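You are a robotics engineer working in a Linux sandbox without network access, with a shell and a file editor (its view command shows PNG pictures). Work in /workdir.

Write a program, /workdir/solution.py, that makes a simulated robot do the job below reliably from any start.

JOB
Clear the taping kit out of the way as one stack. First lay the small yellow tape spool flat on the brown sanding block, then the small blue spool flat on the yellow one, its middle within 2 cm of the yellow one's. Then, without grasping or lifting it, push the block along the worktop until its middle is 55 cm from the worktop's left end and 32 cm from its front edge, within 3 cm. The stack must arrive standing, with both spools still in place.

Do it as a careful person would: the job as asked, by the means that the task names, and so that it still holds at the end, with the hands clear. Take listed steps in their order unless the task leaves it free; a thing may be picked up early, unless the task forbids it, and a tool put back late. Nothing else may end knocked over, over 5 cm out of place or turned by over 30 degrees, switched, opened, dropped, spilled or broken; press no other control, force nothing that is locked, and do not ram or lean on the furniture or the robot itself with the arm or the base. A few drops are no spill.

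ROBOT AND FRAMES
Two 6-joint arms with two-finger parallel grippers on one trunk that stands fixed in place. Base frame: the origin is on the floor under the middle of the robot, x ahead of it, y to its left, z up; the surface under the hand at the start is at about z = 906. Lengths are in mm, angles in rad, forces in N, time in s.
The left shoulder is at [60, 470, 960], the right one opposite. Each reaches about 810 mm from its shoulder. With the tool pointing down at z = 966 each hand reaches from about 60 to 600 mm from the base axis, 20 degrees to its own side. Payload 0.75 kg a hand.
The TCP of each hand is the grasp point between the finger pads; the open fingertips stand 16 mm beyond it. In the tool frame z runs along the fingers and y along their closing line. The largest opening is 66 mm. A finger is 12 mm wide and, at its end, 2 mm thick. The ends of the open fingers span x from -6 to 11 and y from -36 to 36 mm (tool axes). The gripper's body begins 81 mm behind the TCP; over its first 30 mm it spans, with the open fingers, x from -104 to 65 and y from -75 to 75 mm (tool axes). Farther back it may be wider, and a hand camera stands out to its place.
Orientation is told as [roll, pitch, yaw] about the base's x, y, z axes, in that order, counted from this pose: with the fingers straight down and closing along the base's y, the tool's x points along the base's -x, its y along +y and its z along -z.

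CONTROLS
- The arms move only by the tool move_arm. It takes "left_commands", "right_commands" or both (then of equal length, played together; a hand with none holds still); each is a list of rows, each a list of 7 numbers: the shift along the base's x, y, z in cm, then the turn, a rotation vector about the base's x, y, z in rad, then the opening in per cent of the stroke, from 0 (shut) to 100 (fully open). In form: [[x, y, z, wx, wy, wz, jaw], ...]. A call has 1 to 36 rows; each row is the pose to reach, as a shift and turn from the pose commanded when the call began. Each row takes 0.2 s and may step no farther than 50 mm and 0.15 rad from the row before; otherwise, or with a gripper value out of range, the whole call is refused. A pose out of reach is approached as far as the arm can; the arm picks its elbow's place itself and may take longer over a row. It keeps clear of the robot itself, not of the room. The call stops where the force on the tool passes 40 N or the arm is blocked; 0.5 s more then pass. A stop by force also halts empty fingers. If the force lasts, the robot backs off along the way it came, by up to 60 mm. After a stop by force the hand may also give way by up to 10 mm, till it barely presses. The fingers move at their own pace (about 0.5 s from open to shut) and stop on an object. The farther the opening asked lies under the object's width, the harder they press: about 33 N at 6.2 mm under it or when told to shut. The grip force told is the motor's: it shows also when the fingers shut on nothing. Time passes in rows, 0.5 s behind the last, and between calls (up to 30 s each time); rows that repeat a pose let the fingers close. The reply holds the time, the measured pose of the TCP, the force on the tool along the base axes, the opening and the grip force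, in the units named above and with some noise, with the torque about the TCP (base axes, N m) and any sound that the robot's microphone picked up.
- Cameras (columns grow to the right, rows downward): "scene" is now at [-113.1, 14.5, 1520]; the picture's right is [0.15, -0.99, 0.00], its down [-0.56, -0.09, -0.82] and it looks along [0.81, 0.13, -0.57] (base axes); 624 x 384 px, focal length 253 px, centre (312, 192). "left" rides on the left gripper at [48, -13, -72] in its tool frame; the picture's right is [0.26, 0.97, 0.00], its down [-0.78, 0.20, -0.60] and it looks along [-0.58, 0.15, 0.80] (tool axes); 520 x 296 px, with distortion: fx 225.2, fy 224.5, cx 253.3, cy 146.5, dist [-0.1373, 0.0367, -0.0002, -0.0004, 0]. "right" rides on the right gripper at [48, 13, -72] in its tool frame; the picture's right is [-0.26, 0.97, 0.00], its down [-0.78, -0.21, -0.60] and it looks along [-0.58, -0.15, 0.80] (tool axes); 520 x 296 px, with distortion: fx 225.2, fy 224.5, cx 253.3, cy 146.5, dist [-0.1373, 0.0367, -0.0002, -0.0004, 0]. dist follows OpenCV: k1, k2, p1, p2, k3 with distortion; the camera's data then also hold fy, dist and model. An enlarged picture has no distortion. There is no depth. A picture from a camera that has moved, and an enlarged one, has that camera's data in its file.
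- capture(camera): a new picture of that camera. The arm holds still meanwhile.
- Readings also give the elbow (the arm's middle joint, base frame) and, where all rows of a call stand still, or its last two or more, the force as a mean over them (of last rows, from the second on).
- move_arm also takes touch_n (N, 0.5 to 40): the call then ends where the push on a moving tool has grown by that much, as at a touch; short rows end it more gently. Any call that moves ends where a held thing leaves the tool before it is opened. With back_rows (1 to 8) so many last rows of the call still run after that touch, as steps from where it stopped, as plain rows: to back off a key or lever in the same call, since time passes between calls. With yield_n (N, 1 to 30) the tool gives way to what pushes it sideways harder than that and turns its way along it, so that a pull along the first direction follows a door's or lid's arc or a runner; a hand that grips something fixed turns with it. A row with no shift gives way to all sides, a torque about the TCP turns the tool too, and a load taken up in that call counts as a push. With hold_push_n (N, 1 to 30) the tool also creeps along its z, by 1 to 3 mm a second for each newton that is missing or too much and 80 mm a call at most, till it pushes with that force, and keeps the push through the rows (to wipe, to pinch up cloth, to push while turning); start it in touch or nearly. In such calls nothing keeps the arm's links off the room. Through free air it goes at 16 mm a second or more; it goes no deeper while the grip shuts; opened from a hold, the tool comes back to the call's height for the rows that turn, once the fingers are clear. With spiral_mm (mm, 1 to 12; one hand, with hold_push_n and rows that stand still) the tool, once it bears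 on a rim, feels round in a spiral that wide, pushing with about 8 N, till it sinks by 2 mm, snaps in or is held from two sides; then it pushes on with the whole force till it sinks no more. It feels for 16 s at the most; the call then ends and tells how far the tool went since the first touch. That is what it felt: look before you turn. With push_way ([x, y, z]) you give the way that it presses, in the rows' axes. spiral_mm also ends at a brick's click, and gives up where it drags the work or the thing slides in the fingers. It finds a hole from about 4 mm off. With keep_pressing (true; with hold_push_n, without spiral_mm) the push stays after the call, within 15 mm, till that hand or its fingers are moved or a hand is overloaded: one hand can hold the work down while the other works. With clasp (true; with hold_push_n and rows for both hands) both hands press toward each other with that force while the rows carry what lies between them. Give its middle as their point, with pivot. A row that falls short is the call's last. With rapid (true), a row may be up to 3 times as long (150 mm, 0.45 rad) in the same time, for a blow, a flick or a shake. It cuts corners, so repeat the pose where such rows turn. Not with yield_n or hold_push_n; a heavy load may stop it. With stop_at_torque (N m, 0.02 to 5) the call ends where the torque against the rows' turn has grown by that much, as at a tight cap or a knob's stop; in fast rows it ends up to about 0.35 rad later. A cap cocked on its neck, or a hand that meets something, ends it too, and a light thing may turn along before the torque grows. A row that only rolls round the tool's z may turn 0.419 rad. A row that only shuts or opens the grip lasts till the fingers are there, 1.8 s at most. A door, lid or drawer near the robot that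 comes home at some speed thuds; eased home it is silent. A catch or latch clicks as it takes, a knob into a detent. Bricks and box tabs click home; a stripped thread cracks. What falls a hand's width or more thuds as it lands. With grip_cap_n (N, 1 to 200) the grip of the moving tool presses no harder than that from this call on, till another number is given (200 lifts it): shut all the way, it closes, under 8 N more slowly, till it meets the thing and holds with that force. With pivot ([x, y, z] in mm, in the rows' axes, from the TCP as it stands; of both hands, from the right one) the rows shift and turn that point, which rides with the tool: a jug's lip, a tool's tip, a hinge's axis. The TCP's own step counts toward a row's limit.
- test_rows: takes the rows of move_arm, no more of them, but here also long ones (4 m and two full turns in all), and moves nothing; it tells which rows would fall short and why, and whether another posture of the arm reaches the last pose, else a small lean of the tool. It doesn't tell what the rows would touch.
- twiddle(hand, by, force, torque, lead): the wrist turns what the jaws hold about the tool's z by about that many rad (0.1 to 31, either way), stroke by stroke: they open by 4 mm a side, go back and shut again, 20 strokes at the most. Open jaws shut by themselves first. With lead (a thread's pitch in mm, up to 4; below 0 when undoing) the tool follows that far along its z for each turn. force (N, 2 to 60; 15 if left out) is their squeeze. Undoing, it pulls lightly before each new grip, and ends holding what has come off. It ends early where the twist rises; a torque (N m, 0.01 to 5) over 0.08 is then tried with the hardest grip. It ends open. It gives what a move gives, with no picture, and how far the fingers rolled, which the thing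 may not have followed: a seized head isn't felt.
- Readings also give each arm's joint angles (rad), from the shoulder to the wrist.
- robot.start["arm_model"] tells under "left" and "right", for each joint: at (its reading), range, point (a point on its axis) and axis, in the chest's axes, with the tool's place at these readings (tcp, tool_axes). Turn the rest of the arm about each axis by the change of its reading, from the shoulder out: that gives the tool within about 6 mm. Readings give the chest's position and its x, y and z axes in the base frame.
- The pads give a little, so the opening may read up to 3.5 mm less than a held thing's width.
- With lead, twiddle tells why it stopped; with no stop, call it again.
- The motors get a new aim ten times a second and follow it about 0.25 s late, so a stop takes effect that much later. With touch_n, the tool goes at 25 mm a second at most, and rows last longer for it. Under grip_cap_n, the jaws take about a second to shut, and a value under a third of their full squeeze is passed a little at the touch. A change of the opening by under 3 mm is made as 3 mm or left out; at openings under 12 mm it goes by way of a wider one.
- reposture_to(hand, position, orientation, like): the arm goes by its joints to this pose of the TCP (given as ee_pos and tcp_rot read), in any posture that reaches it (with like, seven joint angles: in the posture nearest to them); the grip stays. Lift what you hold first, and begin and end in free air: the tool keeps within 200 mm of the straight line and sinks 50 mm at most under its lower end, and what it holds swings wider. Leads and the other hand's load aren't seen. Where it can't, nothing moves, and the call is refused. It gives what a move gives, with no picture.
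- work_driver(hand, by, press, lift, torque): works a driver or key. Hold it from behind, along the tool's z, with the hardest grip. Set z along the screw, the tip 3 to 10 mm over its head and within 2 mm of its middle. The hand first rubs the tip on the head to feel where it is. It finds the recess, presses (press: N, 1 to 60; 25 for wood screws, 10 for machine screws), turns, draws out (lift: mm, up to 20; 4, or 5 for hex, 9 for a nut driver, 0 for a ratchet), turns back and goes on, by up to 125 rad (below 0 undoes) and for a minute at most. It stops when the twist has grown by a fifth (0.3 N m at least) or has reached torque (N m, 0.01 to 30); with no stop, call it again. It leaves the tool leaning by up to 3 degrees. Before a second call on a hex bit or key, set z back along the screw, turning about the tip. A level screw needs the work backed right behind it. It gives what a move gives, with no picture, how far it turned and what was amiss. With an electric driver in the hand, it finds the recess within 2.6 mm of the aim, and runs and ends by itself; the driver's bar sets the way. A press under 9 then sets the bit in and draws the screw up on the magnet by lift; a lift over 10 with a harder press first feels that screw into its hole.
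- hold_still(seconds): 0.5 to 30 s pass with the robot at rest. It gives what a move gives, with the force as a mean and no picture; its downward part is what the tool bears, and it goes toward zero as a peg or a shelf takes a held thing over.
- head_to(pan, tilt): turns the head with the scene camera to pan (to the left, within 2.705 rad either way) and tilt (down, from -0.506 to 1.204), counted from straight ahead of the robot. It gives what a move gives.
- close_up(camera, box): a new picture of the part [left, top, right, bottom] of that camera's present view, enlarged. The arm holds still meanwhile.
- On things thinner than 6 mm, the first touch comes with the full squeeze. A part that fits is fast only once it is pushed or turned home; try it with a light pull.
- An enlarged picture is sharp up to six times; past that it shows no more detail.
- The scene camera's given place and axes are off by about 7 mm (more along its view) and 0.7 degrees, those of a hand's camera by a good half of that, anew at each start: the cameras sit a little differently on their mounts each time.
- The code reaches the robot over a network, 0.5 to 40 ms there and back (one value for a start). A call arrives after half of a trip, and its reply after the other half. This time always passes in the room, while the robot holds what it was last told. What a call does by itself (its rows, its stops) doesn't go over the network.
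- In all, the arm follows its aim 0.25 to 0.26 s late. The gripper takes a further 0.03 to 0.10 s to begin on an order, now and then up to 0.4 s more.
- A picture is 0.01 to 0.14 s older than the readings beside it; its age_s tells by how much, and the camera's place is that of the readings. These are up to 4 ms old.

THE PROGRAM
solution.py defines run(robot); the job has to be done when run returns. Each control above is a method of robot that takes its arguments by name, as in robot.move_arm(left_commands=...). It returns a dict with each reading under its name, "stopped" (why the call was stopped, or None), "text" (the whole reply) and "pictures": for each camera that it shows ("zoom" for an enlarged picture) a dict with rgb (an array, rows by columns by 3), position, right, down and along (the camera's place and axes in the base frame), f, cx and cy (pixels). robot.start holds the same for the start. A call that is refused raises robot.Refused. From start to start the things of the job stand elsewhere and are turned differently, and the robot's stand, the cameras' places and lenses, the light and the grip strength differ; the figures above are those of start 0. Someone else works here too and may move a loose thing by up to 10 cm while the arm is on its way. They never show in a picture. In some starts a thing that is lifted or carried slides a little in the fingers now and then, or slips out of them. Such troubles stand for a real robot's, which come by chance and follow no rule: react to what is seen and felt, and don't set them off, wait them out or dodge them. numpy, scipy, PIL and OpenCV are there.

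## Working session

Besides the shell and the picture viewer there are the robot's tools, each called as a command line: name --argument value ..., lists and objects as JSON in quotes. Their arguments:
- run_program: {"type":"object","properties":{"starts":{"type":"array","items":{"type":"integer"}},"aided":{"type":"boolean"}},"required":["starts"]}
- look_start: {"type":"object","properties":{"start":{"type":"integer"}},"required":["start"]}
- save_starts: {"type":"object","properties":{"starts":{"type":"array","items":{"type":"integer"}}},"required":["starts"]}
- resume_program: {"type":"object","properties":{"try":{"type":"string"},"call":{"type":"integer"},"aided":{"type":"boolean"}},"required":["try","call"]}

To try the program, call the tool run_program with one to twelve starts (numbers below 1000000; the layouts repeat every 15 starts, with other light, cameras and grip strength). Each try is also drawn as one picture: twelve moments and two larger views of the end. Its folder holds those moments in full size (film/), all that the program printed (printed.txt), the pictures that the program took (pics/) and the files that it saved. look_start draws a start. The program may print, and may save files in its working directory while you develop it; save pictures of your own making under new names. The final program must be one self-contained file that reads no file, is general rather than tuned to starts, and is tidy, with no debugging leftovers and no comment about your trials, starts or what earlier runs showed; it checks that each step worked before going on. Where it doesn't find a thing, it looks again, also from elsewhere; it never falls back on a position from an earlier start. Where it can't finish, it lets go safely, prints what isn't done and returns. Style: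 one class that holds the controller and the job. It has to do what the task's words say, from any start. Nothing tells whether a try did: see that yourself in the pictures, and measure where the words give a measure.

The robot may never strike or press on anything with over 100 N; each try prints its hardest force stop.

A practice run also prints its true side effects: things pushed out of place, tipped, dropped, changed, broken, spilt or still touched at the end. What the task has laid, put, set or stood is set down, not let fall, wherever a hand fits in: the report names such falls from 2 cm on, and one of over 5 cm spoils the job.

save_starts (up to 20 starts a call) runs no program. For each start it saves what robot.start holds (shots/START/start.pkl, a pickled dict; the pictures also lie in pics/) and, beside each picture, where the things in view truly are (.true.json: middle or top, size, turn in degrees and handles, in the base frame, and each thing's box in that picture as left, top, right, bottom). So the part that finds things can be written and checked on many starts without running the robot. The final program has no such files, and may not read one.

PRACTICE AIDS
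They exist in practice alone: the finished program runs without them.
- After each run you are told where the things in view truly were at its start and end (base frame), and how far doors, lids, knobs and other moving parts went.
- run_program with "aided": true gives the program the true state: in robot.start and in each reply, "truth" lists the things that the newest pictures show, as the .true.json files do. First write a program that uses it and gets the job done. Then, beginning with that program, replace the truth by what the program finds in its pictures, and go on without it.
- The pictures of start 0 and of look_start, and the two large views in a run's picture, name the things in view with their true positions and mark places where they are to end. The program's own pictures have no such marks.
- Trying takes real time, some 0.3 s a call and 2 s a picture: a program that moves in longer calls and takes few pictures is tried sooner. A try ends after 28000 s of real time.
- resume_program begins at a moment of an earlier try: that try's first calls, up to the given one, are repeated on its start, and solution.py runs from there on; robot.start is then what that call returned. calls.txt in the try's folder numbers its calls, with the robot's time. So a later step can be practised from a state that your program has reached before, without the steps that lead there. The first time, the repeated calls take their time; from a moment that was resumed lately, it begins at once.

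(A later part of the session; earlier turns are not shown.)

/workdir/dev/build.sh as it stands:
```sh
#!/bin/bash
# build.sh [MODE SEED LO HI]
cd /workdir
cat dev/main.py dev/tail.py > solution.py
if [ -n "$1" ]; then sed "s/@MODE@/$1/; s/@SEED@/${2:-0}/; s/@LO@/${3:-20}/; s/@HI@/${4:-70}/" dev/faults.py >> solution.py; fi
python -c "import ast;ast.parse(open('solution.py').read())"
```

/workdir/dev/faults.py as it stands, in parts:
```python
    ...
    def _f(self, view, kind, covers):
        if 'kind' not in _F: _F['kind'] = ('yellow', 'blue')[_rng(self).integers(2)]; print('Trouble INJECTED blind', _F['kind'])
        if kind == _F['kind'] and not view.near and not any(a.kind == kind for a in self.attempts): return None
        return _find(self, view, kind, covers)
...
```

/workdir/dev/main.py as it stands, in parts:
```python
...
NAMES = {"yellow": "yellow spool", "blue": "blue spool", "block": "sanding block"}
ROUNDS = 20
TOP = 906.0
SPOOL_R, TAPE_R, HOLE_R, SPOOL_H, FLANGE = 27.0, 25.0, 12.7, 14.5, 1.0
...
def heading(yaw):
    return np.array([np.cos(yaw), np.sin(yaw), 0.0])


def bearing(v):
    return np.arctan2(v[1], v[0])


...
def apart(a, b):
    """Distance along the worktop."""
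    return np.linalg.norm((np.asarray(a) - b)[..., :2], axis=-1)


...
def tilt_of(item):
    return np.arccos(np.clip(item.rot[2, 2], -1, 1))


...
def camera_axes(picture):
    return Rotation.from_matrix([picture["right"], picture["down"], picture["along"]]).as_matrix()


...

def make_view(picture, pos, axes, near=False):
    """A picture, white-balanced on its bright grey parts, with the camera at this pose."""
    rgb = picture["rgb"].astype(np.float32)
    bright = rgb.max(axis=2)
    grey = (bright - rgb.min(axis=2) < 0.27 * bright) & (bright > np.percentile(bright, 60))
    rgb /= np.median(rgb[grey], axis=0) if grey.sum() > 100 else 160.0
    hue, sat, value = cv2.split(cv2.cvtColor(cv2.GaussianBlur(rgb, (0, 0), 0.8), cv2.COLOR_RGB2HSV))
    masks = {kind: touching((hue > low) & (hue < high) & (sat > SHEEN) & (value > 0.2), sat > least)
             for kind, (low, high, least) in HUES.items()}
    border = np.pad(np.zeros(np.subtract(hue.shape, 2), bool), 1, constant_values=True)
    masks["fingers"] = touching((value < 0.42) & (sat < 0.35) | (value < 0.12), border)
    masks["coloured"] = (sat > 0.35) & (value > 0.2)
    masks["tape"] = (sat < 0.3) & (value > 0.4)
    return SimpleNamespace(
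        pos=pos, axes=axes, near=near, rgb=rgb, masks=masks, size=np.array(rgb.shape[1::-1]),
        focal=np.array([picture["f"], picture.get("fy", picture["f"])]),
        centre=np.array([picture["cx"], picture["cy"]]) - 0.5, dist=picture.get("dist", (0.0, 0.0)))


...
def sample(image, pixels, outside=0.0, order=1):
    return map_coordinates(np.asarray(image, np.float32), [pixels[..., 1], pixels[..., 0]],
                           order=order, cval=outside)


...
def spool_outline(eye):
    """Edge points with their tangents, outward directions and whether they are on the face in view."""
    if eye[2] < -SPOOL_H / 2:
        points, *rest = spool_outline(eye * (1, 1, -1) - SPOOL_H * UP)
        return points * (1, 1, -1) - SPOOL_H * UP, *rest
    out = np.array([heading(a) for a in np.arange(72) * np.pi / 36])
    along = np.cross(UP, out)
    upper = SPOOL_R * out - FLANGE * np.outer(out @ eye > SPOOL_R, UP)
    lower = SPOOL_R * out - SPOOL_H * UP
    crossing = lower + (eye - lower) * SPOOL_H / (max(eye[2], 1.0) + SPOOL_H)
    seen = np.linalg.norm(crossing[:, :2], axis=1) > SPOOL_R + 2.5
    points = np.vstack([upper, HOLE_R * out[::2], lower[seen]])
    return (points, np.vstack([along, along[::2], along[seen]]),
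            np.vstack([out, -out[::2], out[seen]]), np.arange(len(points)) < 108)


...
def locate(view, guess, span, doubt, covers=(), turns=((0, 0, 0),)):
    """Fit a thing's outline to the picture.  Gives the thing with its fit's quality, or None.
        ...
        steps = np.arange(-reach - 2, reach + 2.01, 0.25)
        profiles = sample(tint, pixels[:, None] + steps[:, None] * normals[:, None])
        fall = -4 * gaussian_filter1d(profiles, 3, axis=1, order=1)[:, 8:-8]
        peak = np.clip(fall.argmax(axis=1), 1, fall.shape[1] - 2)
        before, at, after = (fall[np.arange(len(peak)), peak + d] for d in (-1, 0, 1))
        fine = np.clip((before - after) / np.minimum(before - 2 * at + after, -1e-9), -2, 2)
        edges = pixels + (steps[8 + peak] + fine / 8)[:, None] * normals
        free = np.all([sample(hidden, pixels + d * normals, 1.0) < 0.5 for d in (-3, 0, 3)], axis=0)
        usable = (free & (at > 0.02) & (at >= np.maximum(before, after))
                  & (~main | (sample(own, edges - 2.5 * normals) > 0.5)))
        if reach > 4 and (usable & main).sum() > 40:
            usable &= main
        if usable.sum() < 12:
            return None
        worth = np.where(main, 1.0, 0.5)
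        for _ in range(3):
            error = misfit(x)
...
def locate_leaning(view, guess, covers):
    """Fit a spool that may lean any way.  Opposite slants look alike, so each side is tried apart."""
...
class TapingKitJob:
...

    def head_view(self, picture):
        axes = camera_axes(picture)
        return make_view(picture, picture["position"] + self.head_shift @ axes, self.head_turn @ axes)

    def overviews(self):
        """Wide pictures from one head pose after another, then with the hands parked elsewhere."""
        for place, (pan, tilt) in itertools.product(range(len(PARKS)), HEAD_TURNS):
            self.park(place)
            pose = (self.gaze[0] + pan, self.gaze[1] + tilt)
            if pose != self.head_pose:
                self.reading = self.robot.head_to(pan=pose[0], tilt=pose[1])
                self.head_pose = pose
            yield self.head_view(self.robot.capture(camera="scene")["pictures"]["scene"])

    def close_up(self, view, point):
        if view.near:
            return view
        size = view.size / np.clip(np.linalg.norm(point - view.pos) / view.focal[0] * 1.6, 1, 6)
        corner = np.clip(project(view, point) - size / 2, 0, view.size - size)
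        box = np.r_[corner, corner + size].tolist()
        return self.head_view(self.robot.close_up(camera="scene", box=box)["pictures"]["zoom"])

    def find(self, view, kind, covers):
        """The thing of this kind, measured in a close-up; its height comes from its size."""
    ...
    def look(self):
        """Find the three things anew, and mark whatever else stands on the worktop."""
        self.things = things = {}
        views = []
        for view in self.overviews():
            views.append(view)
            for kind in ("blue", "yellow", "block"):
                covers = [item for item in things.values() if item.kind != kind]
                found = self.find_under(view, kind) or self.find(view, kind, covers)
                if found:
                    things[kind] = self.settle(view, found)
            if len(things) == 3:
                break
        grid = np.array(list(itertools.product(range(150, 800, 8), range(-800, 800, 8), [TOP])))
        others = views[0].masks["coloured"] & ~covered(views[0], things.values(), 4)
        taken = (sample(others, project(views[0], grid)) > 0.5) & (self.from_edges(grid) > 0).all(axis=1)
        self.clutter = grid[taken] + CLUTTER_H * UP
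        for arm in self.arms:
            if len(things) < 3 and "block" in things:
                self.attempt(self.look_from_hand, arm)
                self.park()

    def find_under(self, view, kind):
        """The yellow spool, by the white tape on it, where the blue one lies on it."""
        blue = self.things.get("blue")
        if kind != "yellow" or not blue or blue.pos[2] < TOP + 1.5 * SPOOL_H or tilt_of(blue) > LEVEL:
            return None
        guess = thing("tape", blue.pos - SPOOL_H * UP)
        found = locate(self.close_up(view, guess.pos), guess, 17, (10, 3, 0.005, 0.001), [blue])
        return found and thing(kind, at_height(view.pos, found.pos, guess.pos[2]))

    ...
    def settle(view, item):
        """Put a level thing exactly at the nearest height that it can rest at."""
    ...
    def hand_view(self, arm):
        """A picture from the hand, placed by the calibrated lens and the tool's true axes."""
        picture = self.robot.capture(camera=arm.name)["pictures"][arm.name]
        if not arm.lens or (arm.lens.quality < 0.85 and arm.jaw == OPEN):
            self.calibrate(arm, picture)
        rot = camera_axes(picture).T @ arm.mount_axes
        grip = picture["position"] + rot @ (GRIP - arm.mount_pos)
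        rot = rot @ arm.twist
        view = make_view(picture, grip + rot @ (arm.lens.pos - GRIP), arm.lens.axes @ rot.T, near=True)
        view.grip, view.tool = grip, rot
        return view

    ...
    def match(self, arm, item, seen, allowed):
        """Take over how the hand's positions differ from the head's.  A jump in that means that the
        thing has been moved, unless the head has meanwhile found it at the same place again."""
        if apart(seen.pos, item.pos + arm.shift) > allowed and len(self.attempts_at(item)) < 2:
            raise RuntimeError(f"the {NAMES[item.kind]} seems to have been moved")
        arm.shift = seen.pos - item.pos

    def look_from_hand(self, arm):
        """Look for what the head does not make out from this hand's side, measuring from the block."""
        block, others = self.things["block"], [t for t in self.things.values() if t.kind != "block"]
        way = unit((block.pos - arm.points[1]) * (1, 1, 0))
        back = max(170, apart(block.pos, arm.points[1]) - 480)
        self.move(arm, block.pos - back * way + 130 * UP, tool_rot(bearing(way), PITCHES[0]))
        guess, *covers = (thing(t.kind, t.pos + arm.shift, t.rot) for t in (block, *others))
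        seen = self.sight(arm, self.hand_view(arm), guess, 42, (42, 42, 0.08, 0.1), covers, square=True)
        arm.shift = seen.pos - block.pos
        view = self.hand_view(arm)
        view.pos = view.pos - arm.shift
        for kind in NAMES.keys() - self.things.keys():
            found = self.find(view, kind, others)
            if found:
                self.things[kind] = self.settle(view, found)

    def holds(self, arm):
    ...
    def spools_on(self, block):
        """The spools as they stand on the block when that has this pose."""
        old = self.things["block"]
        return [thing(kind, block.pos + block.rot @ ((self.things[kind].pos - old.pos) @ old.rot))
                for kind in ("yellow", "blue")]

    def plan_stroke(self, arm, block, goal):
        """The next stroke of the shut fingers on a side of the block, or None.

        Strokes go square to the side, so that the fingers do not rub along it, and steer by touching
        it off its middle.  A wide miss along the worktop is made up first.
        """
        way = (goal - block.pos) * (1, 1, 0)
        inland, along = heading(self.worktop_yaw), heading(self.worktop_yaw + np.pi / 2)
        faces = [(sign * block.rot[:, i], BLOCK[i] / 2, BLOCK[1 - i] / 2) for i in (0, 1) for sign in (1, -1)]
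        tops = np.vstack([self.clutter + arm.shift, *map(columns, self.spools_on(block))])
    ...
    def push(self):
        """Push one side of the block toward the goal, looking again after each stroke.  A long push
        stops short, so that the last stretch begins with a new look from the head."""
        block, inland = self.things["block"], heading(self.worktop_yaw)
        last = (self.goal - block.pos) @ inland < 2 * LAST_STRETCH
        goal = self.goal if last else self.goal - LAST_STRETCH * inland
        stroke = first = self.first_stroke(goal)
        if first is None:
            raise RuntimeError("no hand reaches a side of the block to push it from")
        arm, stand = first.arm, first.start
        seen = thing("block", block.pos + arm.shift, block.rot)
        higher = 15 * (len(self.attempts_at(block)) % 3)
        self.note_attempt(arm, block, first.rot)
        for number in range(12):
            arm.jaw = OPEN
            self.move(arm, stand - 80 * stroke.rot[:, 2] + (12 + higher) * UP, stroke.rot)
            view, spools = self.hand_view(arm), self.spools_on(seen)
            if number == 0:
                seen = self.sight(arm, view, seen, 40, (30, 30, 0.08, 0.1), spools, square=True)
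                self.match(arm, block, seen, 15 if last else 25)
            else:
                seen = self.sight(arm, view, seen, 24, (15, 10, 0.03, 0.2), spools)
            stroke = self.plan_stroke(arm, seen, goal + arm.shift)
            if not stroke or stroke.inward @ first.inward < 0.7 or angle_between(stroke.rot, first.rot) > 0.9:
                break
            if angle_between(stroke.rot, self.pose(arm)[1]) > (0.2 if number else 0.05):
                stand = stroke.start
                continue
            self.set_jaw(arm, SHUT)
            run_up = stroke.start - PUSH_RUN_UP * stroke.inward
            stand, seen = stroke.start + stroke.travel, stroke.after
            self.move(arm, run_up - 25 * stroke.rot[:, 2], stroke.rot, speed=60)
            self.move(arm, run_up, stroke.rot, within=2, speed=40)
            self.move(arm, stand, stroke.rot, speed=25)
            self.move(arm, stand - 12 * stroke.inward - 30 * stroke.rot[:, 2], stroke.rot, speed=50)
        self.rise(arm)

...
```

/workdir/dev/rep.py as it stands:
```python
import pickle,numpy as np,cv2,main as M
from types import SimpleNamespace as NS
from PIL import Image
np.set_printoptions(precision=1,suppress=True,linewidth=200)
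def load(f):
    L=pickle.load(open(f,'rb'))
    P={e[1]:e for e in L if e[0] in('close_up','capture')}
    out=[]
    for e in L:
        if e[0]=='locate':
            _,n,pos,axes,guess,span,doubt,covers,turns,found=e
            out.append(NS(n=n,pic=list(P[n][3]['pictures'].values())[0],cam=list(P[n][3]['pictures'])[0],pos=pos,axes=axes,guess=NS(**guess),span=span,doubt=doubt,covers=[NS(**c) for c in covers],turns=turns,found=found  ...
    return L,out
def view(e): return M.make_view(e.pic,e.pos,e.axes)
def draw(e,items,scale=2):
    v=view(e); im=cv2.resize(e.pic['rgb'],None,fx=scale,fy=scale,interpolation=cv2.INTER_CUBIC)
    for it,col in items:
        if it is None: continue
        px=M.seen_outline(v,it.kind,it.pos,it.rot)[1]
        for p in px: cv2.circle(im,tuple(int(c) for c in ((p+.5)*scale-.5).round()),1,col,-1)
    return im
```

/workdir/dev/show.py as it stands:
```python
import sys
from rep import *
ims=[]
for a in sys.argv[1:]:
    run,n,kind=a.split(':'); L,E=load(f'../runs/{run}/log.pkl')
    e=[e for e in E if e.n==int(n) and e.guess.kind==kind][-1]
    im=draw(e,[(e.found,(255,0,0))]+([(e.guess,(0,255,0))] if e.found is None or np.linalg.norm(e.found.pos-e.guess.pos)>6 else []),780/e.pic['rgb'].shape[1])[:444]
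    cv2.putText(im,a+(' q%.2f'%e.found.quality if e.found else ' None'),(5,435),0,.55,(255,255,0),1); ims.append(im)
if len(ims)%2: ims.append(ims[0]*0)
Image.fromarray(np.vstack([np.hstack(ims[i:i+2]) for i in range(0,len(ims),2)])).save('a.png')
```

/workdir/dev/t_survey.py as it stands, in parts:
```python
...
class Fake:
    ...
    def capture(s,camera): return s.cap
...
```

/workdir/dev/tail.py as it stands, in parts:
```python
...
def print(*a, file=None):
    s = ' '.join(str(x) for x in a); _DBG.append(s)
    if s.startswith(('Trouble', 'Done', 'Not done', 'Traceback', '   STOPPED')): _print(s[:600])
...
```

View /workdir/dev/a.png

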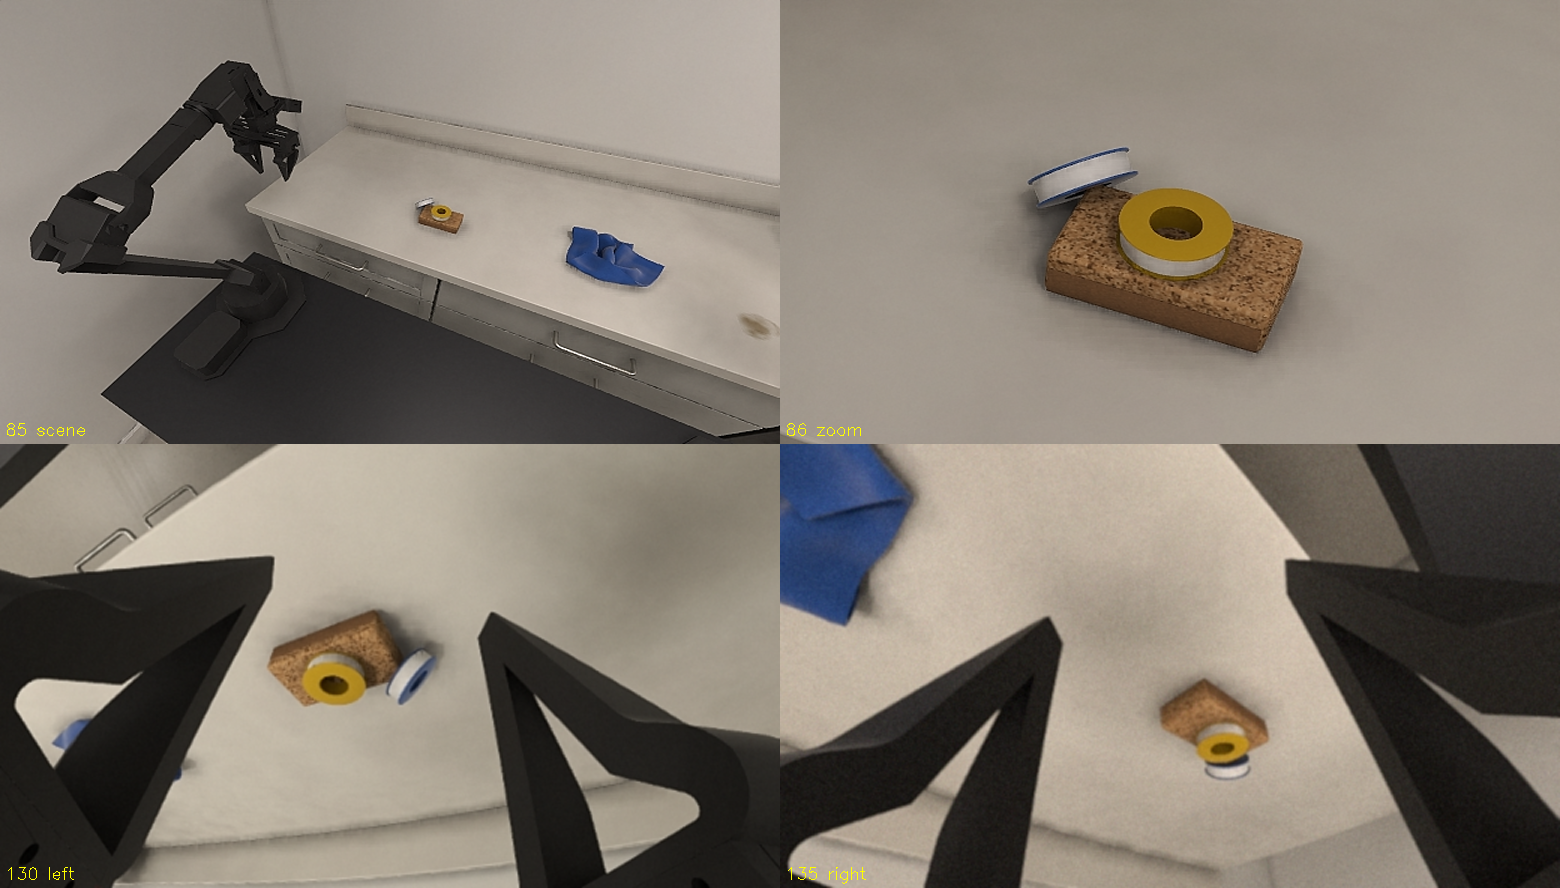

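```bash
cd /workdir/dev; python - <<'E'
import pickle,numpy as np
L=pickle.load(open('../runs/022_start75/log.pkl','rb'))
P={e[1]:e for e in L if e[0] in('close_up','capture')}
for n in (85,86):
    p=list(P[n][3]['pictures'].values())[0]; print(P[n][2],{k:(v if k!='rgb' else v.shape) for k,v in p.items()})
E
for d in ../runs/0{11,12,13,14,15,16,17,21}_start*; do grep -H "Trouble" $d/printed.txt 2>/dev/null; done | cut -c1-140 | head -40
cat > /workdir/solution.py <<'E'
import pickle
def run(robot):
    out=[robot.capture(camera="left")]
    out.append(robot.close_up(camera="left", box=[130,70,390,218]))
    out.append(robot.close_up(camera="left", box=[300,140,430,214]))
    for r in out:
        for c,p in r['pictures'].items(): print(c,{k:(v if k!='rgb' else v.shape) for k,v in p.items()})
    pickle.dump(out,open('z.pkl','wb'))
E
```

```text
{'camera': 'scene'} {'position': array([-128.6,   35.8, 1502. ]), 'right': array([ 0.4151, -0.9098,  0.    ]), 'down': array([-0.6533, -0.2981, -0.6959]), 'along': array([ 0.6331,  0.2889, -0.7181]), 'f': 237.1, 'cx': 312.0, 'cy': 192.0, 'age_s': 0.025, 'rgb': (384, 624, 3)}
{'camera': 'scene', 'box': [297.20412627327465, 148.7196995366541, 407.3005906745614, 216.47136993744596]} {'position': array([-128.6,   35.8, 1502. ]), 'right': array([ 0.4151, -0.9098,  0.    ]), 'down': array([-0.6533, -0.2981, -0.6959]), 'along': array([ 0.6331,  0.2889, -0.7181]), 'f': 1343.0, 'cx': 84.0, 'cy': 245.2, 'age_s': 0.032, 'rgb': (384, 624, 3)}
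../runs/012_start32/printed.txt:Trouble INJECTED stale 2 ['block', 'yellow', 'blue'] [-55. -30.   0.]
../runs/012_start32/printed.txt:Trouble: the hand does not see the block thing where it was.
../runs/012_start32/printed.txt:Trouble: the hand does not see the block thing where it was.
../runs/012_start32/printed.txt:Trouble: the hand does not see the block thing where it was.
../runs/012_start33/printed.txt:Trouble INJECTED stale 0 ['block'] [88. 26.  0.]
../runs/012_start33/printed.txt:Trouble: the hand does not see the block thing where it was.
../runs/012_start34/printed.txt:Trouble INJECTED stale 0 ['yellow'] [ 25. -61.   0.]
../runs/012_start34/printed.txt:Trouble: the hand does not see the yellow thing where it was.
../runs/012_start35/printed.txt:Trouble INJECTED stale 2 ['block', 'yellow', 'blue'] [-49. -14.   0.]
../runs/012_start35/printed.txt:Trouble: no hand reaches a side of the block to push it from.
../runs/012_start35/printed.txt:Trouble: no hand reaches a side of the block to push it from.
../runs/012_start35/printed.txt:Trouble: no hand reaches a side of the block to push it from.
../runs/012_start35/printed.txt:Trouble: no hand reaches a side of the block to push it from.
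../runs/012_start35/printed.txt:Trouble: no hand reaches a side of the block to push it from.
../runs/012_start35/printed.txt:Trouble: no hand reaches a side of the block to push it from.
../runs/012_start35/printed.txt:Trouble: no hand reaches a side of the block to push it from.
../runs/012_start35/printed.txt:Trouble: no hand reaches a side of the block to push it from.
../runs/012_start35/printed.txt:Trouble: no hand reaches a side of the block to push it from.
../runs/012_start35/printed.txt:Trouble: no hand reaches a side of the block to push it from.
../runs/012_start35/printed.txt:Trouble: no hand reaches a side of the block to push it from.
../runs/012_start35/printed.txt:Trouble: no hand reaches a side of the block to push it from.
../runs/012_start35/printed.txt:Trouble: no hand reaches a side of the block to push it from.
../runs/012_start35/printed.txt:Trouble: no hand reaches a side of the block to push it from.
../runs/012_start35/printed.txt:Trouble: no hand reaches a side of the block to push it from.
../runs/012_start35/printed.txt:Trouble: no hand reaches a side of the block to push it from.
../runs/012_start35/printed.txt:Trouble: no hand reaches a side of the block to push it from.
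../runs/012_start36/printed.txt:Trouble INJECTED stale 1 ['block', 'yellow'] [  2. -89.   0.]
../runs/012_start36/printed.txt:Trouble: the hand does not see the block thing where it was.
../runs/012_start37/printed.txt:Trouble INJECTED stale 0 ['yellow'] [-18. -50.   0.]
../runs/012_start37/printed.txt:Trouble: the hand does not see the block thing where it was.
../runs/012_start38/printed.txt:Trouble INJECTED stale 0 ['yellow'] [-80.  12.   0.]
../runs/012_start39/printed.txt:Trouble INJECTED stale 2 ['block', 'yellow', 'blue'] [  7. -49.   0.]
../runs/012_start39/printed.txt:Trouble: no hand reaches a side of the block to push it from.
../runs/012_start39/printed.txt:Trouble: no hand reaches a side of the block to push it from.
../runs/012_start39/printed.txt:Trouble: no hand reaches a side of the block to push it from.
../runs/012_start39/printed.txt:Trouble: no hand reaches a side of the block to push it from.
../runs/012_start39/printed.txt:Trouble: no hand reaches a side of the block to push it from.
../runs/012_start39/printed.txt:Trouble: no hand reaches a side of the block to push it from.
../runs/012_start39/printed.txt:Trouble: no hand reaches a side of the block to push it from.
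../runs/012_start39/printed.txt:Trouble: no hand reaches a side of the block to push it from.
```

resume_program --try "022_start75" --call 129 --aided true

```text
start 75: the program ran to its end; ended at 145 s after 3 calls; force stops 0; side effects: seal tape doesn't lie flat; picture: runs/024_start75/film.png
truly, at the start (base frame, mm): thread seal tape spool middle [371.0, -124.0, 913.0], turned -45.0 degrees; sanding block middle [450.0, 150.0, 921.0], turned -90.0 degrees; thread seal tape spool middle [533.0, 278.0, 913.0], turned 135.0 degrees; microfibre cloth middle [488.0, -261.0, 922.0], its own corners [[532.0, -189.0, 909.0], [570.0, -284.0, 913.0], [506.0, -381.0, 922.0], [478.0, -215.0, 931.0]], 43% lying open; far left unit top drawer middle [516.0, 391.0, 759.0], slid to 0.0 (shut 0.0, open 420.0)
truly, at the end (base frame, mm): thread seal tape spool middle [449.0, 152.0, 943.0], turned -14.0 degrees; sanding block middle [450.0, 150.0, 921.0], turned -90.0 degrees; thread seal tape spool middle [484.0, 210.0, 932.0], turned 125.0 degrees; far left unit top drawer middle [516.0, 391.0, 759.0], slid to 0.0 (shut 0.0, open 420.0); microfibre cloth middle [488.0, -261.0, 922.0], its own corners [[532.0, -189.0, 909.0], [570.0, -284.0, 913.0], [506.0, -381.0, 922.0], [478.0, -215.0, 931.0]], 43% lying open; tool box left catch middle [592.0, -788.0, 1028.0], turned to 0.0 degrees (shut 0.0, open 100.0)
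truly, parts that move: far left unit top drawer slides from 0 (shut) to 420 (open) mm: 0 at the start, 0 to 0 on the way, 0 at the end; inner left unit top drawer slides from 0 (shut) to 420 (open) mm: 0 at the start, 0 to 0 on the way, 0 at the end; inner left unit second drawer slides from 0 (shut) to 420 (open) mm: 0 at the start, 0 to 0 on the way, 0 at the end; far left unit second drawer slides from 0 (shut) to 420 (open) mm: 0 at the start, 0 to 0 on the way, 0 at the end; tool box left catch turns from 0 (shut) to 100 (open) degrees: 0 at the start, 0 to 0 on the way, 0 at the end
left {'position': array([ 272.3,  287.2, 1141.7]), 'right': array([ 0.3875,  0.9162, -0.1019]), 'down': array([ 0.7044, -0.2231,  0.6739]), 'along': array([ 0.5946, -0.3329, -0.7318]), 'f': 225.2, 'cx': 253.3, 'cy': 146.5, 'fy': 224.5, 'dist': array([-0.1373,  0.0367, -0.0002, -0.0004,  0.    ]), 'model': 'radial', 'age_s': 0.048, 'rgb': (296, 520, 3)}
zoom {'position': array([ 272.3,  287.2, 1141.7]), 'right': array([ 0.3875,  0.9162, -0.1019]), 'down': array([ 0.7044, -0.2231,  0.6739]), 'along': array([ 0.5946, -0.3329, -0.7318]), 'f': 419.1, 'cx': 245.2, 'cy': 152.6, 'age_s': 0.048, 'rgb': (295, 520, 3)}
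zoom {'position': array([ 272.3,  287.1, 1141.7]), 'right': array([ 0.3875,  0.9162, -0.1019]), 'down': array([ 0.7045, -0.2231,  0.6738]), 'along': array([ 0.5946, -0.3329, -0.7319]), 'f': 793.7, 'cx': -165.8, 'cy': 28.6, 'age_s': 0.025, 'rgb': (295, 520, 3)}
```

```bash
cd /workdir/dev; python - <<'E'
import glob,re,numpy as np
n=0
for f in sorted(glob.glob('../runs/*_start*/debug.txt')):
    last=None; phase=''; glide=None; has=False
    lines=open(f).read().split('\n')
    for i,l in enumerate(lines):
        if l.startswith('>'): phase=l[:40]
        m=re.match(r'\s+truth (\d+) (.*)',l)
        if m:
            has=True
            try: t=eval(m[2])
            except Exception: continue
            cur=np.array([x[1] for x in t])
            if last is not None:
                for k in range(3):
                    d=np.linalg.norm(cur[k]-last[k])
                    if d>12 and abs(cur[k][2]-last[k][2])<1.5 and cur[k][2]<922 and 'push' not in phase:
                        print(f.split('/')[2],m[1],phase,last[k],cur[k])
            last=cur
    n+=has
print(n)
E
```

```text
012_start33 24 > lay_on call 23 t 26.0 left block yaw - [450. 100. 921.] [481. 113. 921.]
012_start36 52 > lay_on call 51 t 52.6 left yellow yaw  [450. 200. 921.] [462. 196. 921.]
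81
```

```bash
cd /workdir/dev; cat regress.py; cat tlean.py | head -40; cp main.py main_022.py
```

```text
import glob,sys
from rep import *
from multiprocessing import Pool
def one(f):
    L,E=load(f); out=[]
    for e in E[:120]:
        if e.guess.kind=='fingers' and 0: continue
        n=M.locate(view(e),e.guess,e.span,e.doubt,e.covers,e.turns)
        out.append((f.split('/')[2],e.n,e.guess.kind,e.cam in('left','right'),e.found and e.found.quality,n and n.quality,np.linalg.norm(n.pos-e.found.pos) if n and e.found else None))
    return out
if __name__=='__main__':
    fs=sorted(sum([glob.glob(f'../runs/{p}_start*/log.pkl') for p in sys.argv[1:]],[]))
    R=sum(Pool(2).map(one,fs),[])
    for r in R:
        if (r[4] is None)!=(r[5] is None) or (r[6] or 0)>(1.5 if r[3] else 3) or (r[5] and r[5]<0.75): print(r)
    for k in('yellow','blue','block','tape','fingers'):
        for h in(0,1):
            a=np.array([r[4:] for r in R if r[2]==k and r[3]==h and r[6] is not None],float)
            if len(a): print(k,h,len(a),*[f'{x:.2f}' for x in (*np.percentile(a[:,0],[0,5,50]),*np.percentile(a[:,1],[0,5,50]),*np.percentile(a[:,2],[50,95,100]))])
from rep import *
import time
print([np.round(M.yaw_and_pitch(M.tool_rot(y,p)),3).tolist() for y,p in((0.5,0.6),(-2,-0.2))])
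for run,n,kind in(('020_start67',62,'blue'),('020_start74',65,'blue'),('019_start60',61,'yellow'),('019_start62',36,'yellow')):
    L,E=load(f'../runs/{run}/log.pkl'); e=[e for e in E if e.n==n and e.guess.kind==kind][-1]
    t=time.time(); f=M.locate_leaning(view(e),e.guess,e.covers)
    tr=[x for x in e.truth or [] if 'spool' in x['name']]
    print(run,f and (f.pos-7.25*f.rot[:,2],f.rot[:,2]*100,round(np.degrees(M.tilt_of(f))),round(f.quality,2)),[(x['centre'],x.get('tilt')) for x in tr],round(time.time()-t,1))
```

```bash
cd /workdir/dev; python - <<'E'
s=open('main.py').read()
def rep(a,b,n=1):
    global s
    assert s.count(a)==n,(a,s.count(a))
    s=s.replace(a,b)
rep('def make_view(picture, pos, axes, near=False):','def make_view(picture, pos, axes, camera="scene"):')
rep('pos=pos, axes=axes, near=near, rgb=rgb','pos=pos, axes=axes, camera=camera, rgb=rgb')
rep('arm.lens.axes @ rot.T, near=True)','arm.lens.axes @ rot.T, arm.name)')
rep('''    def head_view(self, picture):
        axes = camera_axes(picture)
        return make_view(picture, picture["position"] + self.head_shift @ axes, self.head_turn @ axes)

''','')
rep('''            yield self.head_view(self.robot.capture(camera="scene")["pictures"]["scene"])
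''','''            picture = self.robot.capture(camera="scene")["pictures"]["scene"]
            axes = camera_axes(picture)
            yield make_view(picture, picture["position"] + self.head_shift @ axes, self.head_turn @ axes)
''')
rep('''        if view.near:
            return view
''','')
rep('''        box = np.r_[corner, corner + size].tolist()
        return self.head_view(self.robot.close_up(camera="scene", box=box)["pictures"]["zoom"])
''','''        reply = self.robot.close_up(camera=view.camera, box=np.r_[corner, corner + size].tolist())
        return make_view(reply["pictures"]["zoom"], view.pos, view.axes, view.camera)
''')
rep('''            for kind in ("blue", "yellow", "block"):
                covers = [item for item in things.values() if item.kind != kind]
                found = self.find_under(view, kind) or self.find(view, kind, covers)
                if found:
                    things[kind] = self.settle(view, found)
            if len(things) == 3:
''','''            self.find_missing(view)
            if len(things) == 3:
''')
rep('''    def find_under(self, view, kind):
''','''    def find_missing(self, view):
        for kind in ("blue", "yellow", "block"):
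            if kind not in self.things:
                spools = [item for item in self.things.values() if item.kind != "block"]
                found = self.find_under(view, kind) or self.find(view, kind, spools)
                if found:
                    self.things[kind] = self.settle(view, found)

    def find_under(self, view, kind):
''')
rep('''        for kind in NAMES.keys() - self.things.keys():
            found = self.find(view, kind, others)
            if found:
                self.things[kind] = self.settle(view, found)
''','''        self.find_missing(view)
''')
rep('''        usable = (free & (at > 0.02)''','''        if kind in SPOOLS:
            free &= ~main | (sample(view.masks["block"], pixels - 3 * normals) < 0.5)
        usable = (free & (at > 0.02)''')
rep('''ROUNDS = 20
''','''SPOOLS = ("yellow", "blue")
ROUNDS = 20
''')
rep('''                for kind in ("yellow", "blue")]''','''                for kind in SPOOLS]''')
rep('''        arm, stand = first.arm, first.start
''','''        arm, stand, pushed = first.arm, first.start, False
''')
rep('''            stroke = self.plan_stroke(arm, seen, goal + arm.shift)
            if not stroke or''','''            if pushed:
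                self.check_stack(view, seen)
            stroke = self.plan_stroke(arm, seen, goal + arm.shift)
            if not stroke or''')
rep('''            stand, seen = stroke.start + stroke.travel, stroke.after
''','''            stand, seen, pushed = stroke.start + stroke.travel, stroke.after, True
''')
rep('''    def plan_stroke(self, arm, block, goal):
''','''    def check_stack(self, view, block):
        expected = self.spools_on(block)[-1]
        blue = locate(view, expected, 12, (8, 8, 0.1, 0.001))
        if not blue or tilt_of(blue) > 0.25 or np.linalg.norm(blue.pos - expected.pos) > 16:
            raise RuntimeError("the blue spool is not seen in its place on the stack")

    def plan_stroke(self, arm, block, goal):
''')
open('main.py','w').write(s)
E
sed -i 's/not view.near/view.camera == "scene"/' faults.py
python - <<'E'
from rep import *
import pickle,time
# half-hidden spool
L,E=load('../runs/022_start77/log.pkl')
for e in E:
    if e.guess.kind=='blue' and e.n>145 and e.span>=36 and e.found is None:
        f=M.locate(view(e),e.guess,e.span,e.doubt,[],e.turns); print(e.n,e.cam,f and (f.pos,f.rot[:,2],round(f.quality,2)))
# hand zoom
out=pickle.load(open('../runs/024_start75/z.pkl','rb'))
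L,E=load('../runs/022_start75/log.pkl')
for e in [e for e in E if e.n==130 and e.span==36]:
    p=out[1]['pictures']['zoom']; v=M.make_view(p,e.pos,e.axes,'left')
    a=M.locate(v,e.guess,36,(60,60,.1,.001),e.covers); f=M.locate_leaning(v,e.guess,e.covers)
    print(e.guess.pos,a and a.pos,f and (f.pos-7.25*f.rot[:,2],f.rot[:,2]*100,np.degrees(M.tilt_of(f)),f.quality))
    e.pic=p; Image.fromarray(draw(e,[(f,(255,0,0))])).save('a.png') if f else None
E
time python regress.py 021 2>&1 | tail -25; python tlean.py
```

```text
150 zoom (array([622.4, 227.3, 917.9]), array([ 0., -0.,  1.]), np.float64(0.7))
159 left None
163 zoom (array([622.5, 227.4, 917.8]), array([ 0., -0.,  1.]), np.float64(0.7))
172 left None
176 zoom (array([622.4, 227.3, 917.9]), array([ 0., -0.,  1.]), np.float64(0.7))
[501.3 213.2 931. ] None (array([492.9, 213.1, 930.4]), array([52.3, 59.4, 61.1]), np.float64(52.3289383504979), np.float64(0.6527777777777778))
[ 551.2 -185.7  931. ] None None
('021_start101', 28, 'yellow', True, np.float64(0.671875), np.float64(0.7149321266968326), np.float64(0.0))
('021_start101', 30, 'yellow', True, np.float64(0.6893939393939394), np.float64(0.7248908296943232), np.float64(0.0))
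('021_start110', 28, 'yellow', True, np.float64(0.743801652892562), np.float64(0.7115384615384616), np.float64(0.0))
yellow 0 29 0.99 0.99 0.99 0.99 0.99 1.00 0.00 0.00 0.00
yellow 1 128 0.67 0.78 0.97 0.71 0.78 0.97 0.00 0.00 0.00
blue 0 65 0.93 0.99 1.00 0.96 0.99 1.00 0.00 0.00 0.00
blue 1 106 0.85 0.93 0.98 0.91 0.93 0.97 0.00 0.00 0.00
block 0 89 0.99 1.00 1.00 0.99 1.00 1.00 0.00 0.00 0.00
block 1 139 0.88 0.92 1.00 0.88 0.92 1.00 0.00 0.00 0.00
tape 0 36 1.00 1.00 1.00 1.00 1.00 1.00 0.00 0.00 0.00
fingers 1 18 0.97 0.97 1.00 0.97 0.97 1.00 0.00 0.00 0.00
[[0.5, 0.6], [-2.0, -0.2]]
020_start67 (array([361. , -13. , 926.9]), array([-71.6,  69.8,   0.4]), 90, np.float64(0.75)) [([398.0, -100.0, 943.0], 0), ([359.0, -16.0, 933.0], 90)] 2.0
020_start74 (array([395.4, 230.5, 927.1]), array([-0.9, 67.6, 73.7]), 43, np.float64(0.83)) [([400.0, 152.0, 943.0], 0), ([400.0, 222.0, 930.0], 43)] 2.1
019_start60 (array([420.4,  74.6, 925.3]), array([ -8.3, -59.6,  79.9]), 37, np.float64(0.96)) [([415.0, 72.0, 928.0], 37), ([533.0, 278.0, 913.0], 0)] 1.9
019_start62 (array([414.2,  70.8, 926.3]), array([-20.6, -65.5,  72.7]), 43, np.float64(0.98)) [([414.0, 80.0, 930.0], 43), ([406.0, 365.0, 913.0], 0)] 1.8
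real	0m34.955s
user	1m7.066s
sys	0m1.832s
```

```bash
cd /workdir/dev; cp a.png b.png; python show.py 022_start77:159:blue 022_start77:172:blue; python - <<'E'
from PIL import Image
a=Image.open('a.png'); b=Image.open('b.png').resize((780,444))
W=Image.new('RGB',(1560,888)); W.paste(a,(0,0)); W.paste(b,(0,444))
from rep import *
L,E=load('../runs/022_start77/log.pkl'); e=[e for e in E if e.n==159][0]; v=view(e)
m=np.dstack([v.masks['block'],v.masks['fingers'],v.masks['blue']]).astype(np.uint8)*255
W.paste(Image.fromarray(m).resize((780,444)),(780,444)); W.save('a.png')
E
awk '/> take call 1[5-9]/{f=1} f' ../runs/022_start77/debug.txt | grep -E "^>|Trouble|locate blue pic.* span (42|14|8|6):" | cut -c1-150 | head -20
```

```text
> take call 157 t 206.9 left blue yaw 28 pitch 0.60
   locate blue pic159 span 42: None
Trouble: the hand does not see the blue spool where it was.
> look call 160 t 220.4
> take call 170 t 225.5 left blue yaw 28 pitch 0.60
   locate blue pic172 span 42: None
Trouble: the hand does not see the blue spool where it was.
> look call 173 t 239.1
> take call 183 t 244.2 left blue yaw 2 pitch 0.42
   locate blue pic185 span 42: [606.7 219.7 921.5] d [3.2 3.7 0.1] tilt [-0.1 -0.1] yaw 127.6 q 0.74
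   locate blue pic187 span 14: [605.4 220.3 922.3] d [-1.1  0.8  0.9] tilt [-0.1 -0. ] yaw 127.6 q 0.71
   locate blue pic192 span 8: [605.  220.3 922.8] d [-0.3 -0.   0.5] tilt [ 0.1 -0.1] yaw 127.6 q 0.69
   locate blue pic194 span 6: [605.4 220.5 922.3] d [ 0.4  0.2 -0.5] tilt [-0.3  0.3] yaw 127.6 q 0.67
   locate blue pic197 span 8: [602.6 222.2 938.7] d [-1.2  0.1  0.1] tilt [ 0.7 -0.7] yaw 127.7 q 0.88
> lay_on call 197 t 263.6 left yellow yaw -30 pitch 0.42
   locate blue pic199 span 8: [603.7 222.4 981.8] d [-0.1 -0.1 -0.1] tilt [ 0.2 -0.9] yaw 127.8 q 0.87
   locate blue pic201 span 8: [552.9 171.8 979.4] d [-0.2  0.1  0.2] tilt [-0.1  0. ] yaw 95.5 q 0.96
   locate blue pic203 span 8: [551.7 173.1 969.9] d [-0.2  0.1  0.2] tilt [-0.4  0.1] yaw 95.4 q 0.93
> let_go call 203 t 270.3 left
> look call 207 t 279.7
```

View /workdir/dev/a.png

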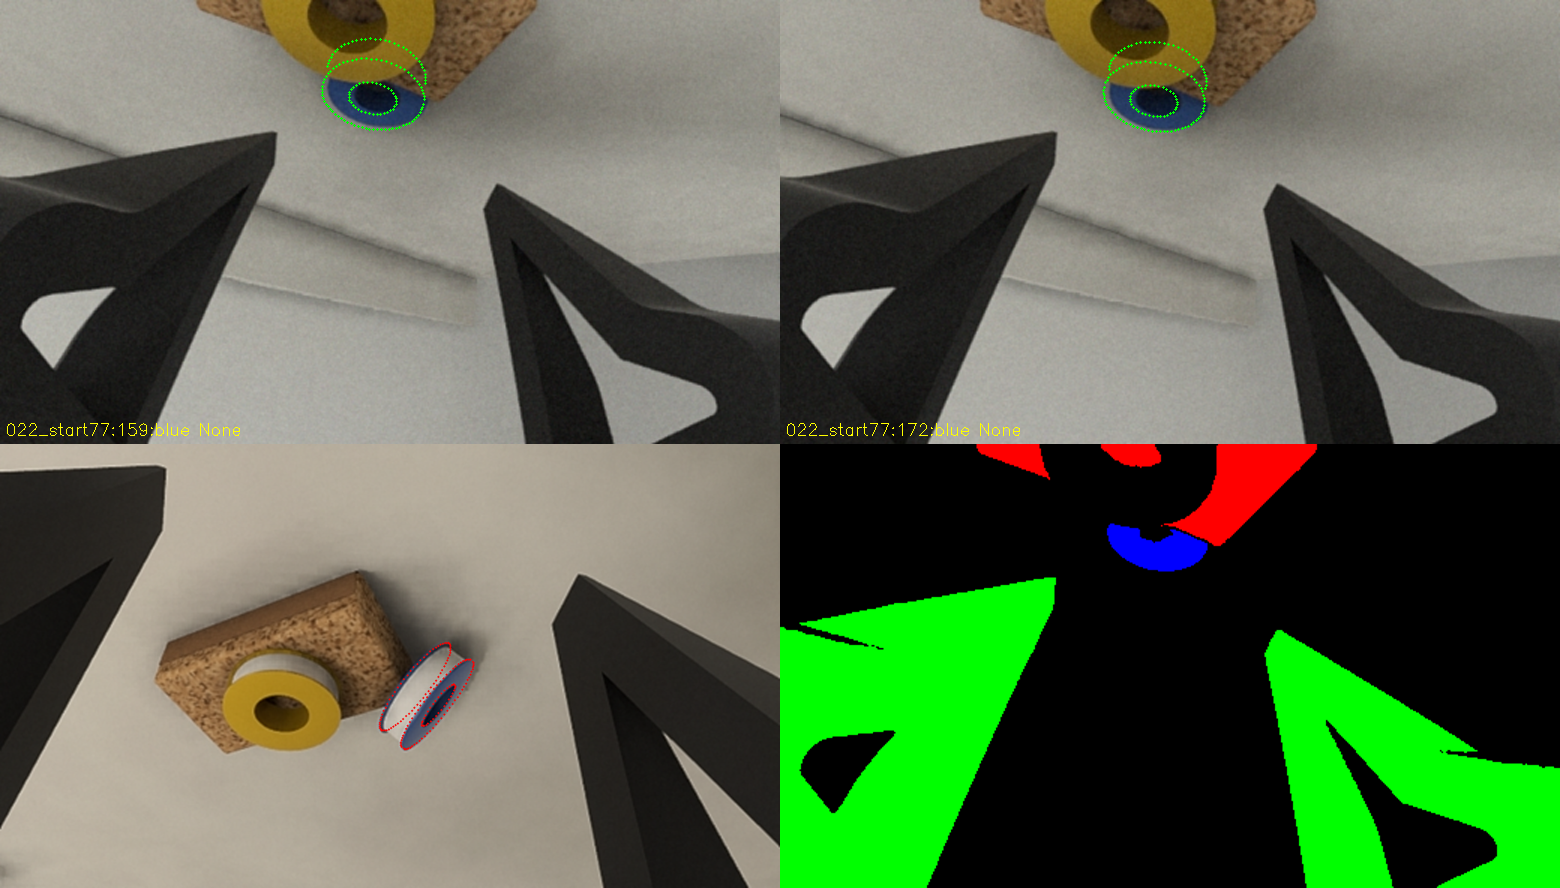

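```bash
cd /workdir/dev; python - <<'E'
s=open('main.py').read()
def rep(a,b,n=1):
    global s
    assert s.count(a)==n,(a,s.count(a))
    s=s.replace(a,b)
rep('''sample(view.masks["block"], pixels - 3 * normals) < 0.5)''','''sample(view.masks["coloured"] & ~own, pixels - 3 * normals) < 0.5)''')
rep('''    seen = np.linalg.norm(crossing[:, :2], axis=1) > SPOOL_R + 2.5
''','''    seen = (apart(crossing, 0) > SPOOL_R + 2.5) & (out @ heading(bearing(eye)) > -0.2)
''')
open('main.py','w').write(s)
E
python - <<'E'
from rep import *
import pickle,time
L,E=load('../runs/022_start77/log.pkl')
for e in E:
    if e.guess.kind=='blue' and 145<e.n<196 and (e.span>=36 or e.cam=='left'):
        f=M.locate(view(e),e.guess,e.span,e.doubt,[],e.turns); print(e.n,e.cam,f and (f.pos,f.rot[:,2],round(f.quality,2)))
out=pickle.load(open('../runs/024_start75/z.pkl','rb'))
L,E=load('../runs/022_start75/log.pkl')
for e in [e for e in E if e.n==130 and e.span==36]:
    p=out[1]['pictures']['zoom']; v=M.make_view(p,e.pos,e.axes,'left')
    a=M.locate(v,e.guess,36,(60,60,.1,.001),e.covers); f=M.locate_leaning(v,e.guess,e.covers)
    print(e.guess.pos,a and a.pos,f and (f.pos-7.25*f.rot[:,2],f.rot[:,2]*100,np.degrees(M.tilt_of(f)),f.quality))
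E
time python regress.py 021 019 2>&1 | tail -25; python tlean.py
```

```text
150 zoom (array([622.4, 227.3, 917.9]), array([ 0., -0.,  1.]), np.float64(0.8))
155 zoom (array([620. , 223.1, 920.1]), array([ 0., -0.,  1.]), np.float64(0.77))
159 left (array([604.5, 219.2, 917.7]), array([0., 0., 1.]), np.float64(0.76))
163 zoom (array([622.5, 227.4, 917.8]), array([ 0., -0.,  1.]), np.float64(0.81))
168 zoom (array([620.1, 223.1, 920.1]), array([ 0., -0.,  1.]), np.float64(0.78))
172 left (array([604.5, 219.5, 918.3]), array([0., 0., 1.]), np.float64(0.75))
176 zoom (array([622.4, 227.3, 917.9]), array([ 0., -0.,  1.]), np.float64(0.8))
181 zoom (array([619.4, 222.9, 920.5]), array([ 0., -0.,  1.]), np.float64(0.8))
185 left (array([606.7, 219.7, 921.5]), array([-0., -0.,  1.]), np.float64(0.85))
187 left (array([605.4, 220.3, 922.3]), array([-0., -0.,  1.]), np.float64(0.83))
192 left (array([605. , 220.3, 922.8]), array([ 0., -0.,  1.]), np.float64(0.84))
194 left (array([605.4, 220.5, 922.3]), array([-0.,  0.,  1.]), np.float64(0.81))
[501.3 213.2 931. ] None (array([492.9, 213.1, 930.4]), array([52.4, 59.4, 61.1]), np.float64(52.32622734414022), np.float64(0.7276264591439688))
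[ 551.2 -185.7  931. ] None None
('019_start60', 75, 'yellow', True, None, np.float64(0.701195219123506), None)
('019_start60', 90, 'yellow', True, None, np.float64(0.6547619047619048), None)
('019_start64', 52, 'yellow', True, None, np.float64(0.6572769953051644), None)
('019_start64', 52, 'yellow', True, None, np.float64(0.6572769953051644), None)
('019_start64', 54, 'yellow', True, np.float64(0.6666666666666666), np.float64(0.7188940092165899), np.float64(0.0))
('019_start64', 54, 'block', True, np.float64(0.7291666666666666), np.float64(0.7291666666666666), np.float64(0.0))
('021_start101', 28, 'yellow', True, np.float64(0.671875), np.float64(0.7149321266968326), np.float64(0.0))
('021_start101', 30, 'yellow', True, np.float64(0.6893939393939394), np.float64(0.7248908296943232), np.float64(0.0))
('021_start110', 28, 'yellow', True, np.float64(0.743801652892562), np.float64(0.7115384615384616), np.float64(0.0))
yellow 0 58 0.94 0.97 0.99 0.96 0.98 1.00 0.00 0.00 0.00
yellow 1 267 0.61 0.78 0.97 0.71 0.81 0.97 0.00 0.00 0.00
blue 0 115 0.93 0.99 1.00 0.97 0.99 1.00 0.00 0.00 0.04
blue 1 170 0.85 0.94 0.98 0.91 0.94 0.98 0.00 0.00 0.00
block 0 153 0.99 1.00 1.00 0.99 1.00 1.00 0.00 0.00 0.00
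block 1 218 0.73 0.91 1.00 0.73 0.91 1.00 0.00 0.00 0.00
tape 0 57 1.00 1.00 1.00 1.00 1.00 1.00 0.00 0.00 0.00
fingers 1 29 0.95 0.96 1.00 0.95 0.96 1.00 0.00 0.00 0.00
[[0.5, 0.6], [-2.0, -0.2]]
020_start67 (array([360.9, -13.1, 927.2]), array([ 71.6, -69.8,  -0.4]), 90, np.float64(0.75)) [([398.0, -100.0, 943.0], 0), ([359.0, -16.0, 933.0], 90)] 1.8
020_start74 (array([395.4, 230.5, 927.1]), array([-0.9, 67.6, 73.7]), 43, np.float64(0.86)) [([400.0, 152.0, 943.0], 0), ([400.0, 222.0, 930.0], 43)] 1.8
019_start60 (array([420.4,  74.6, 925.3]), array([ -8.3, -59.6,  79.9]), 37, np.float64(0.96)) [([415.0, 72.0, 928.0], 37), ([533.0, 278.0, 913.0], 0)] 1.7
019_start62 (array([414.2,  70.8, 926.3]), array([-20.6, -65.5,  72.7]), 43, np.float64(0.98)) [([414.0, 80.0, 930.0], 43), ([406.0, 365.0, 913.0], 0)] 1.7
real	1m0.899s
user	1m56.281s
sys	0m2.495s
```

```bash
cd /workdir/dev; ./build.sh blind 1; tail -8 ../solution.py
```

```text
    TapingKitJob.carry = _c
if _MODE == 'blind':          # the head cannot make out one spool until a hand has gone for it
    _find = TapingKitJob.find
    def _f(self, view, kind, covers):
        if 'kind' not in _F: _F['kind'] = ('yellow', 'blue')[_rng(self).integers(2)]; print('Trouble INJECTED blind', _F['kind'])
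        if kind == _F['kind'] and view.camera == "scene" and not any(a.kind == kind for a in self.attempts): return None
        return _find(self, view, kind, covers)
    TapingKitJob.find = _f
```

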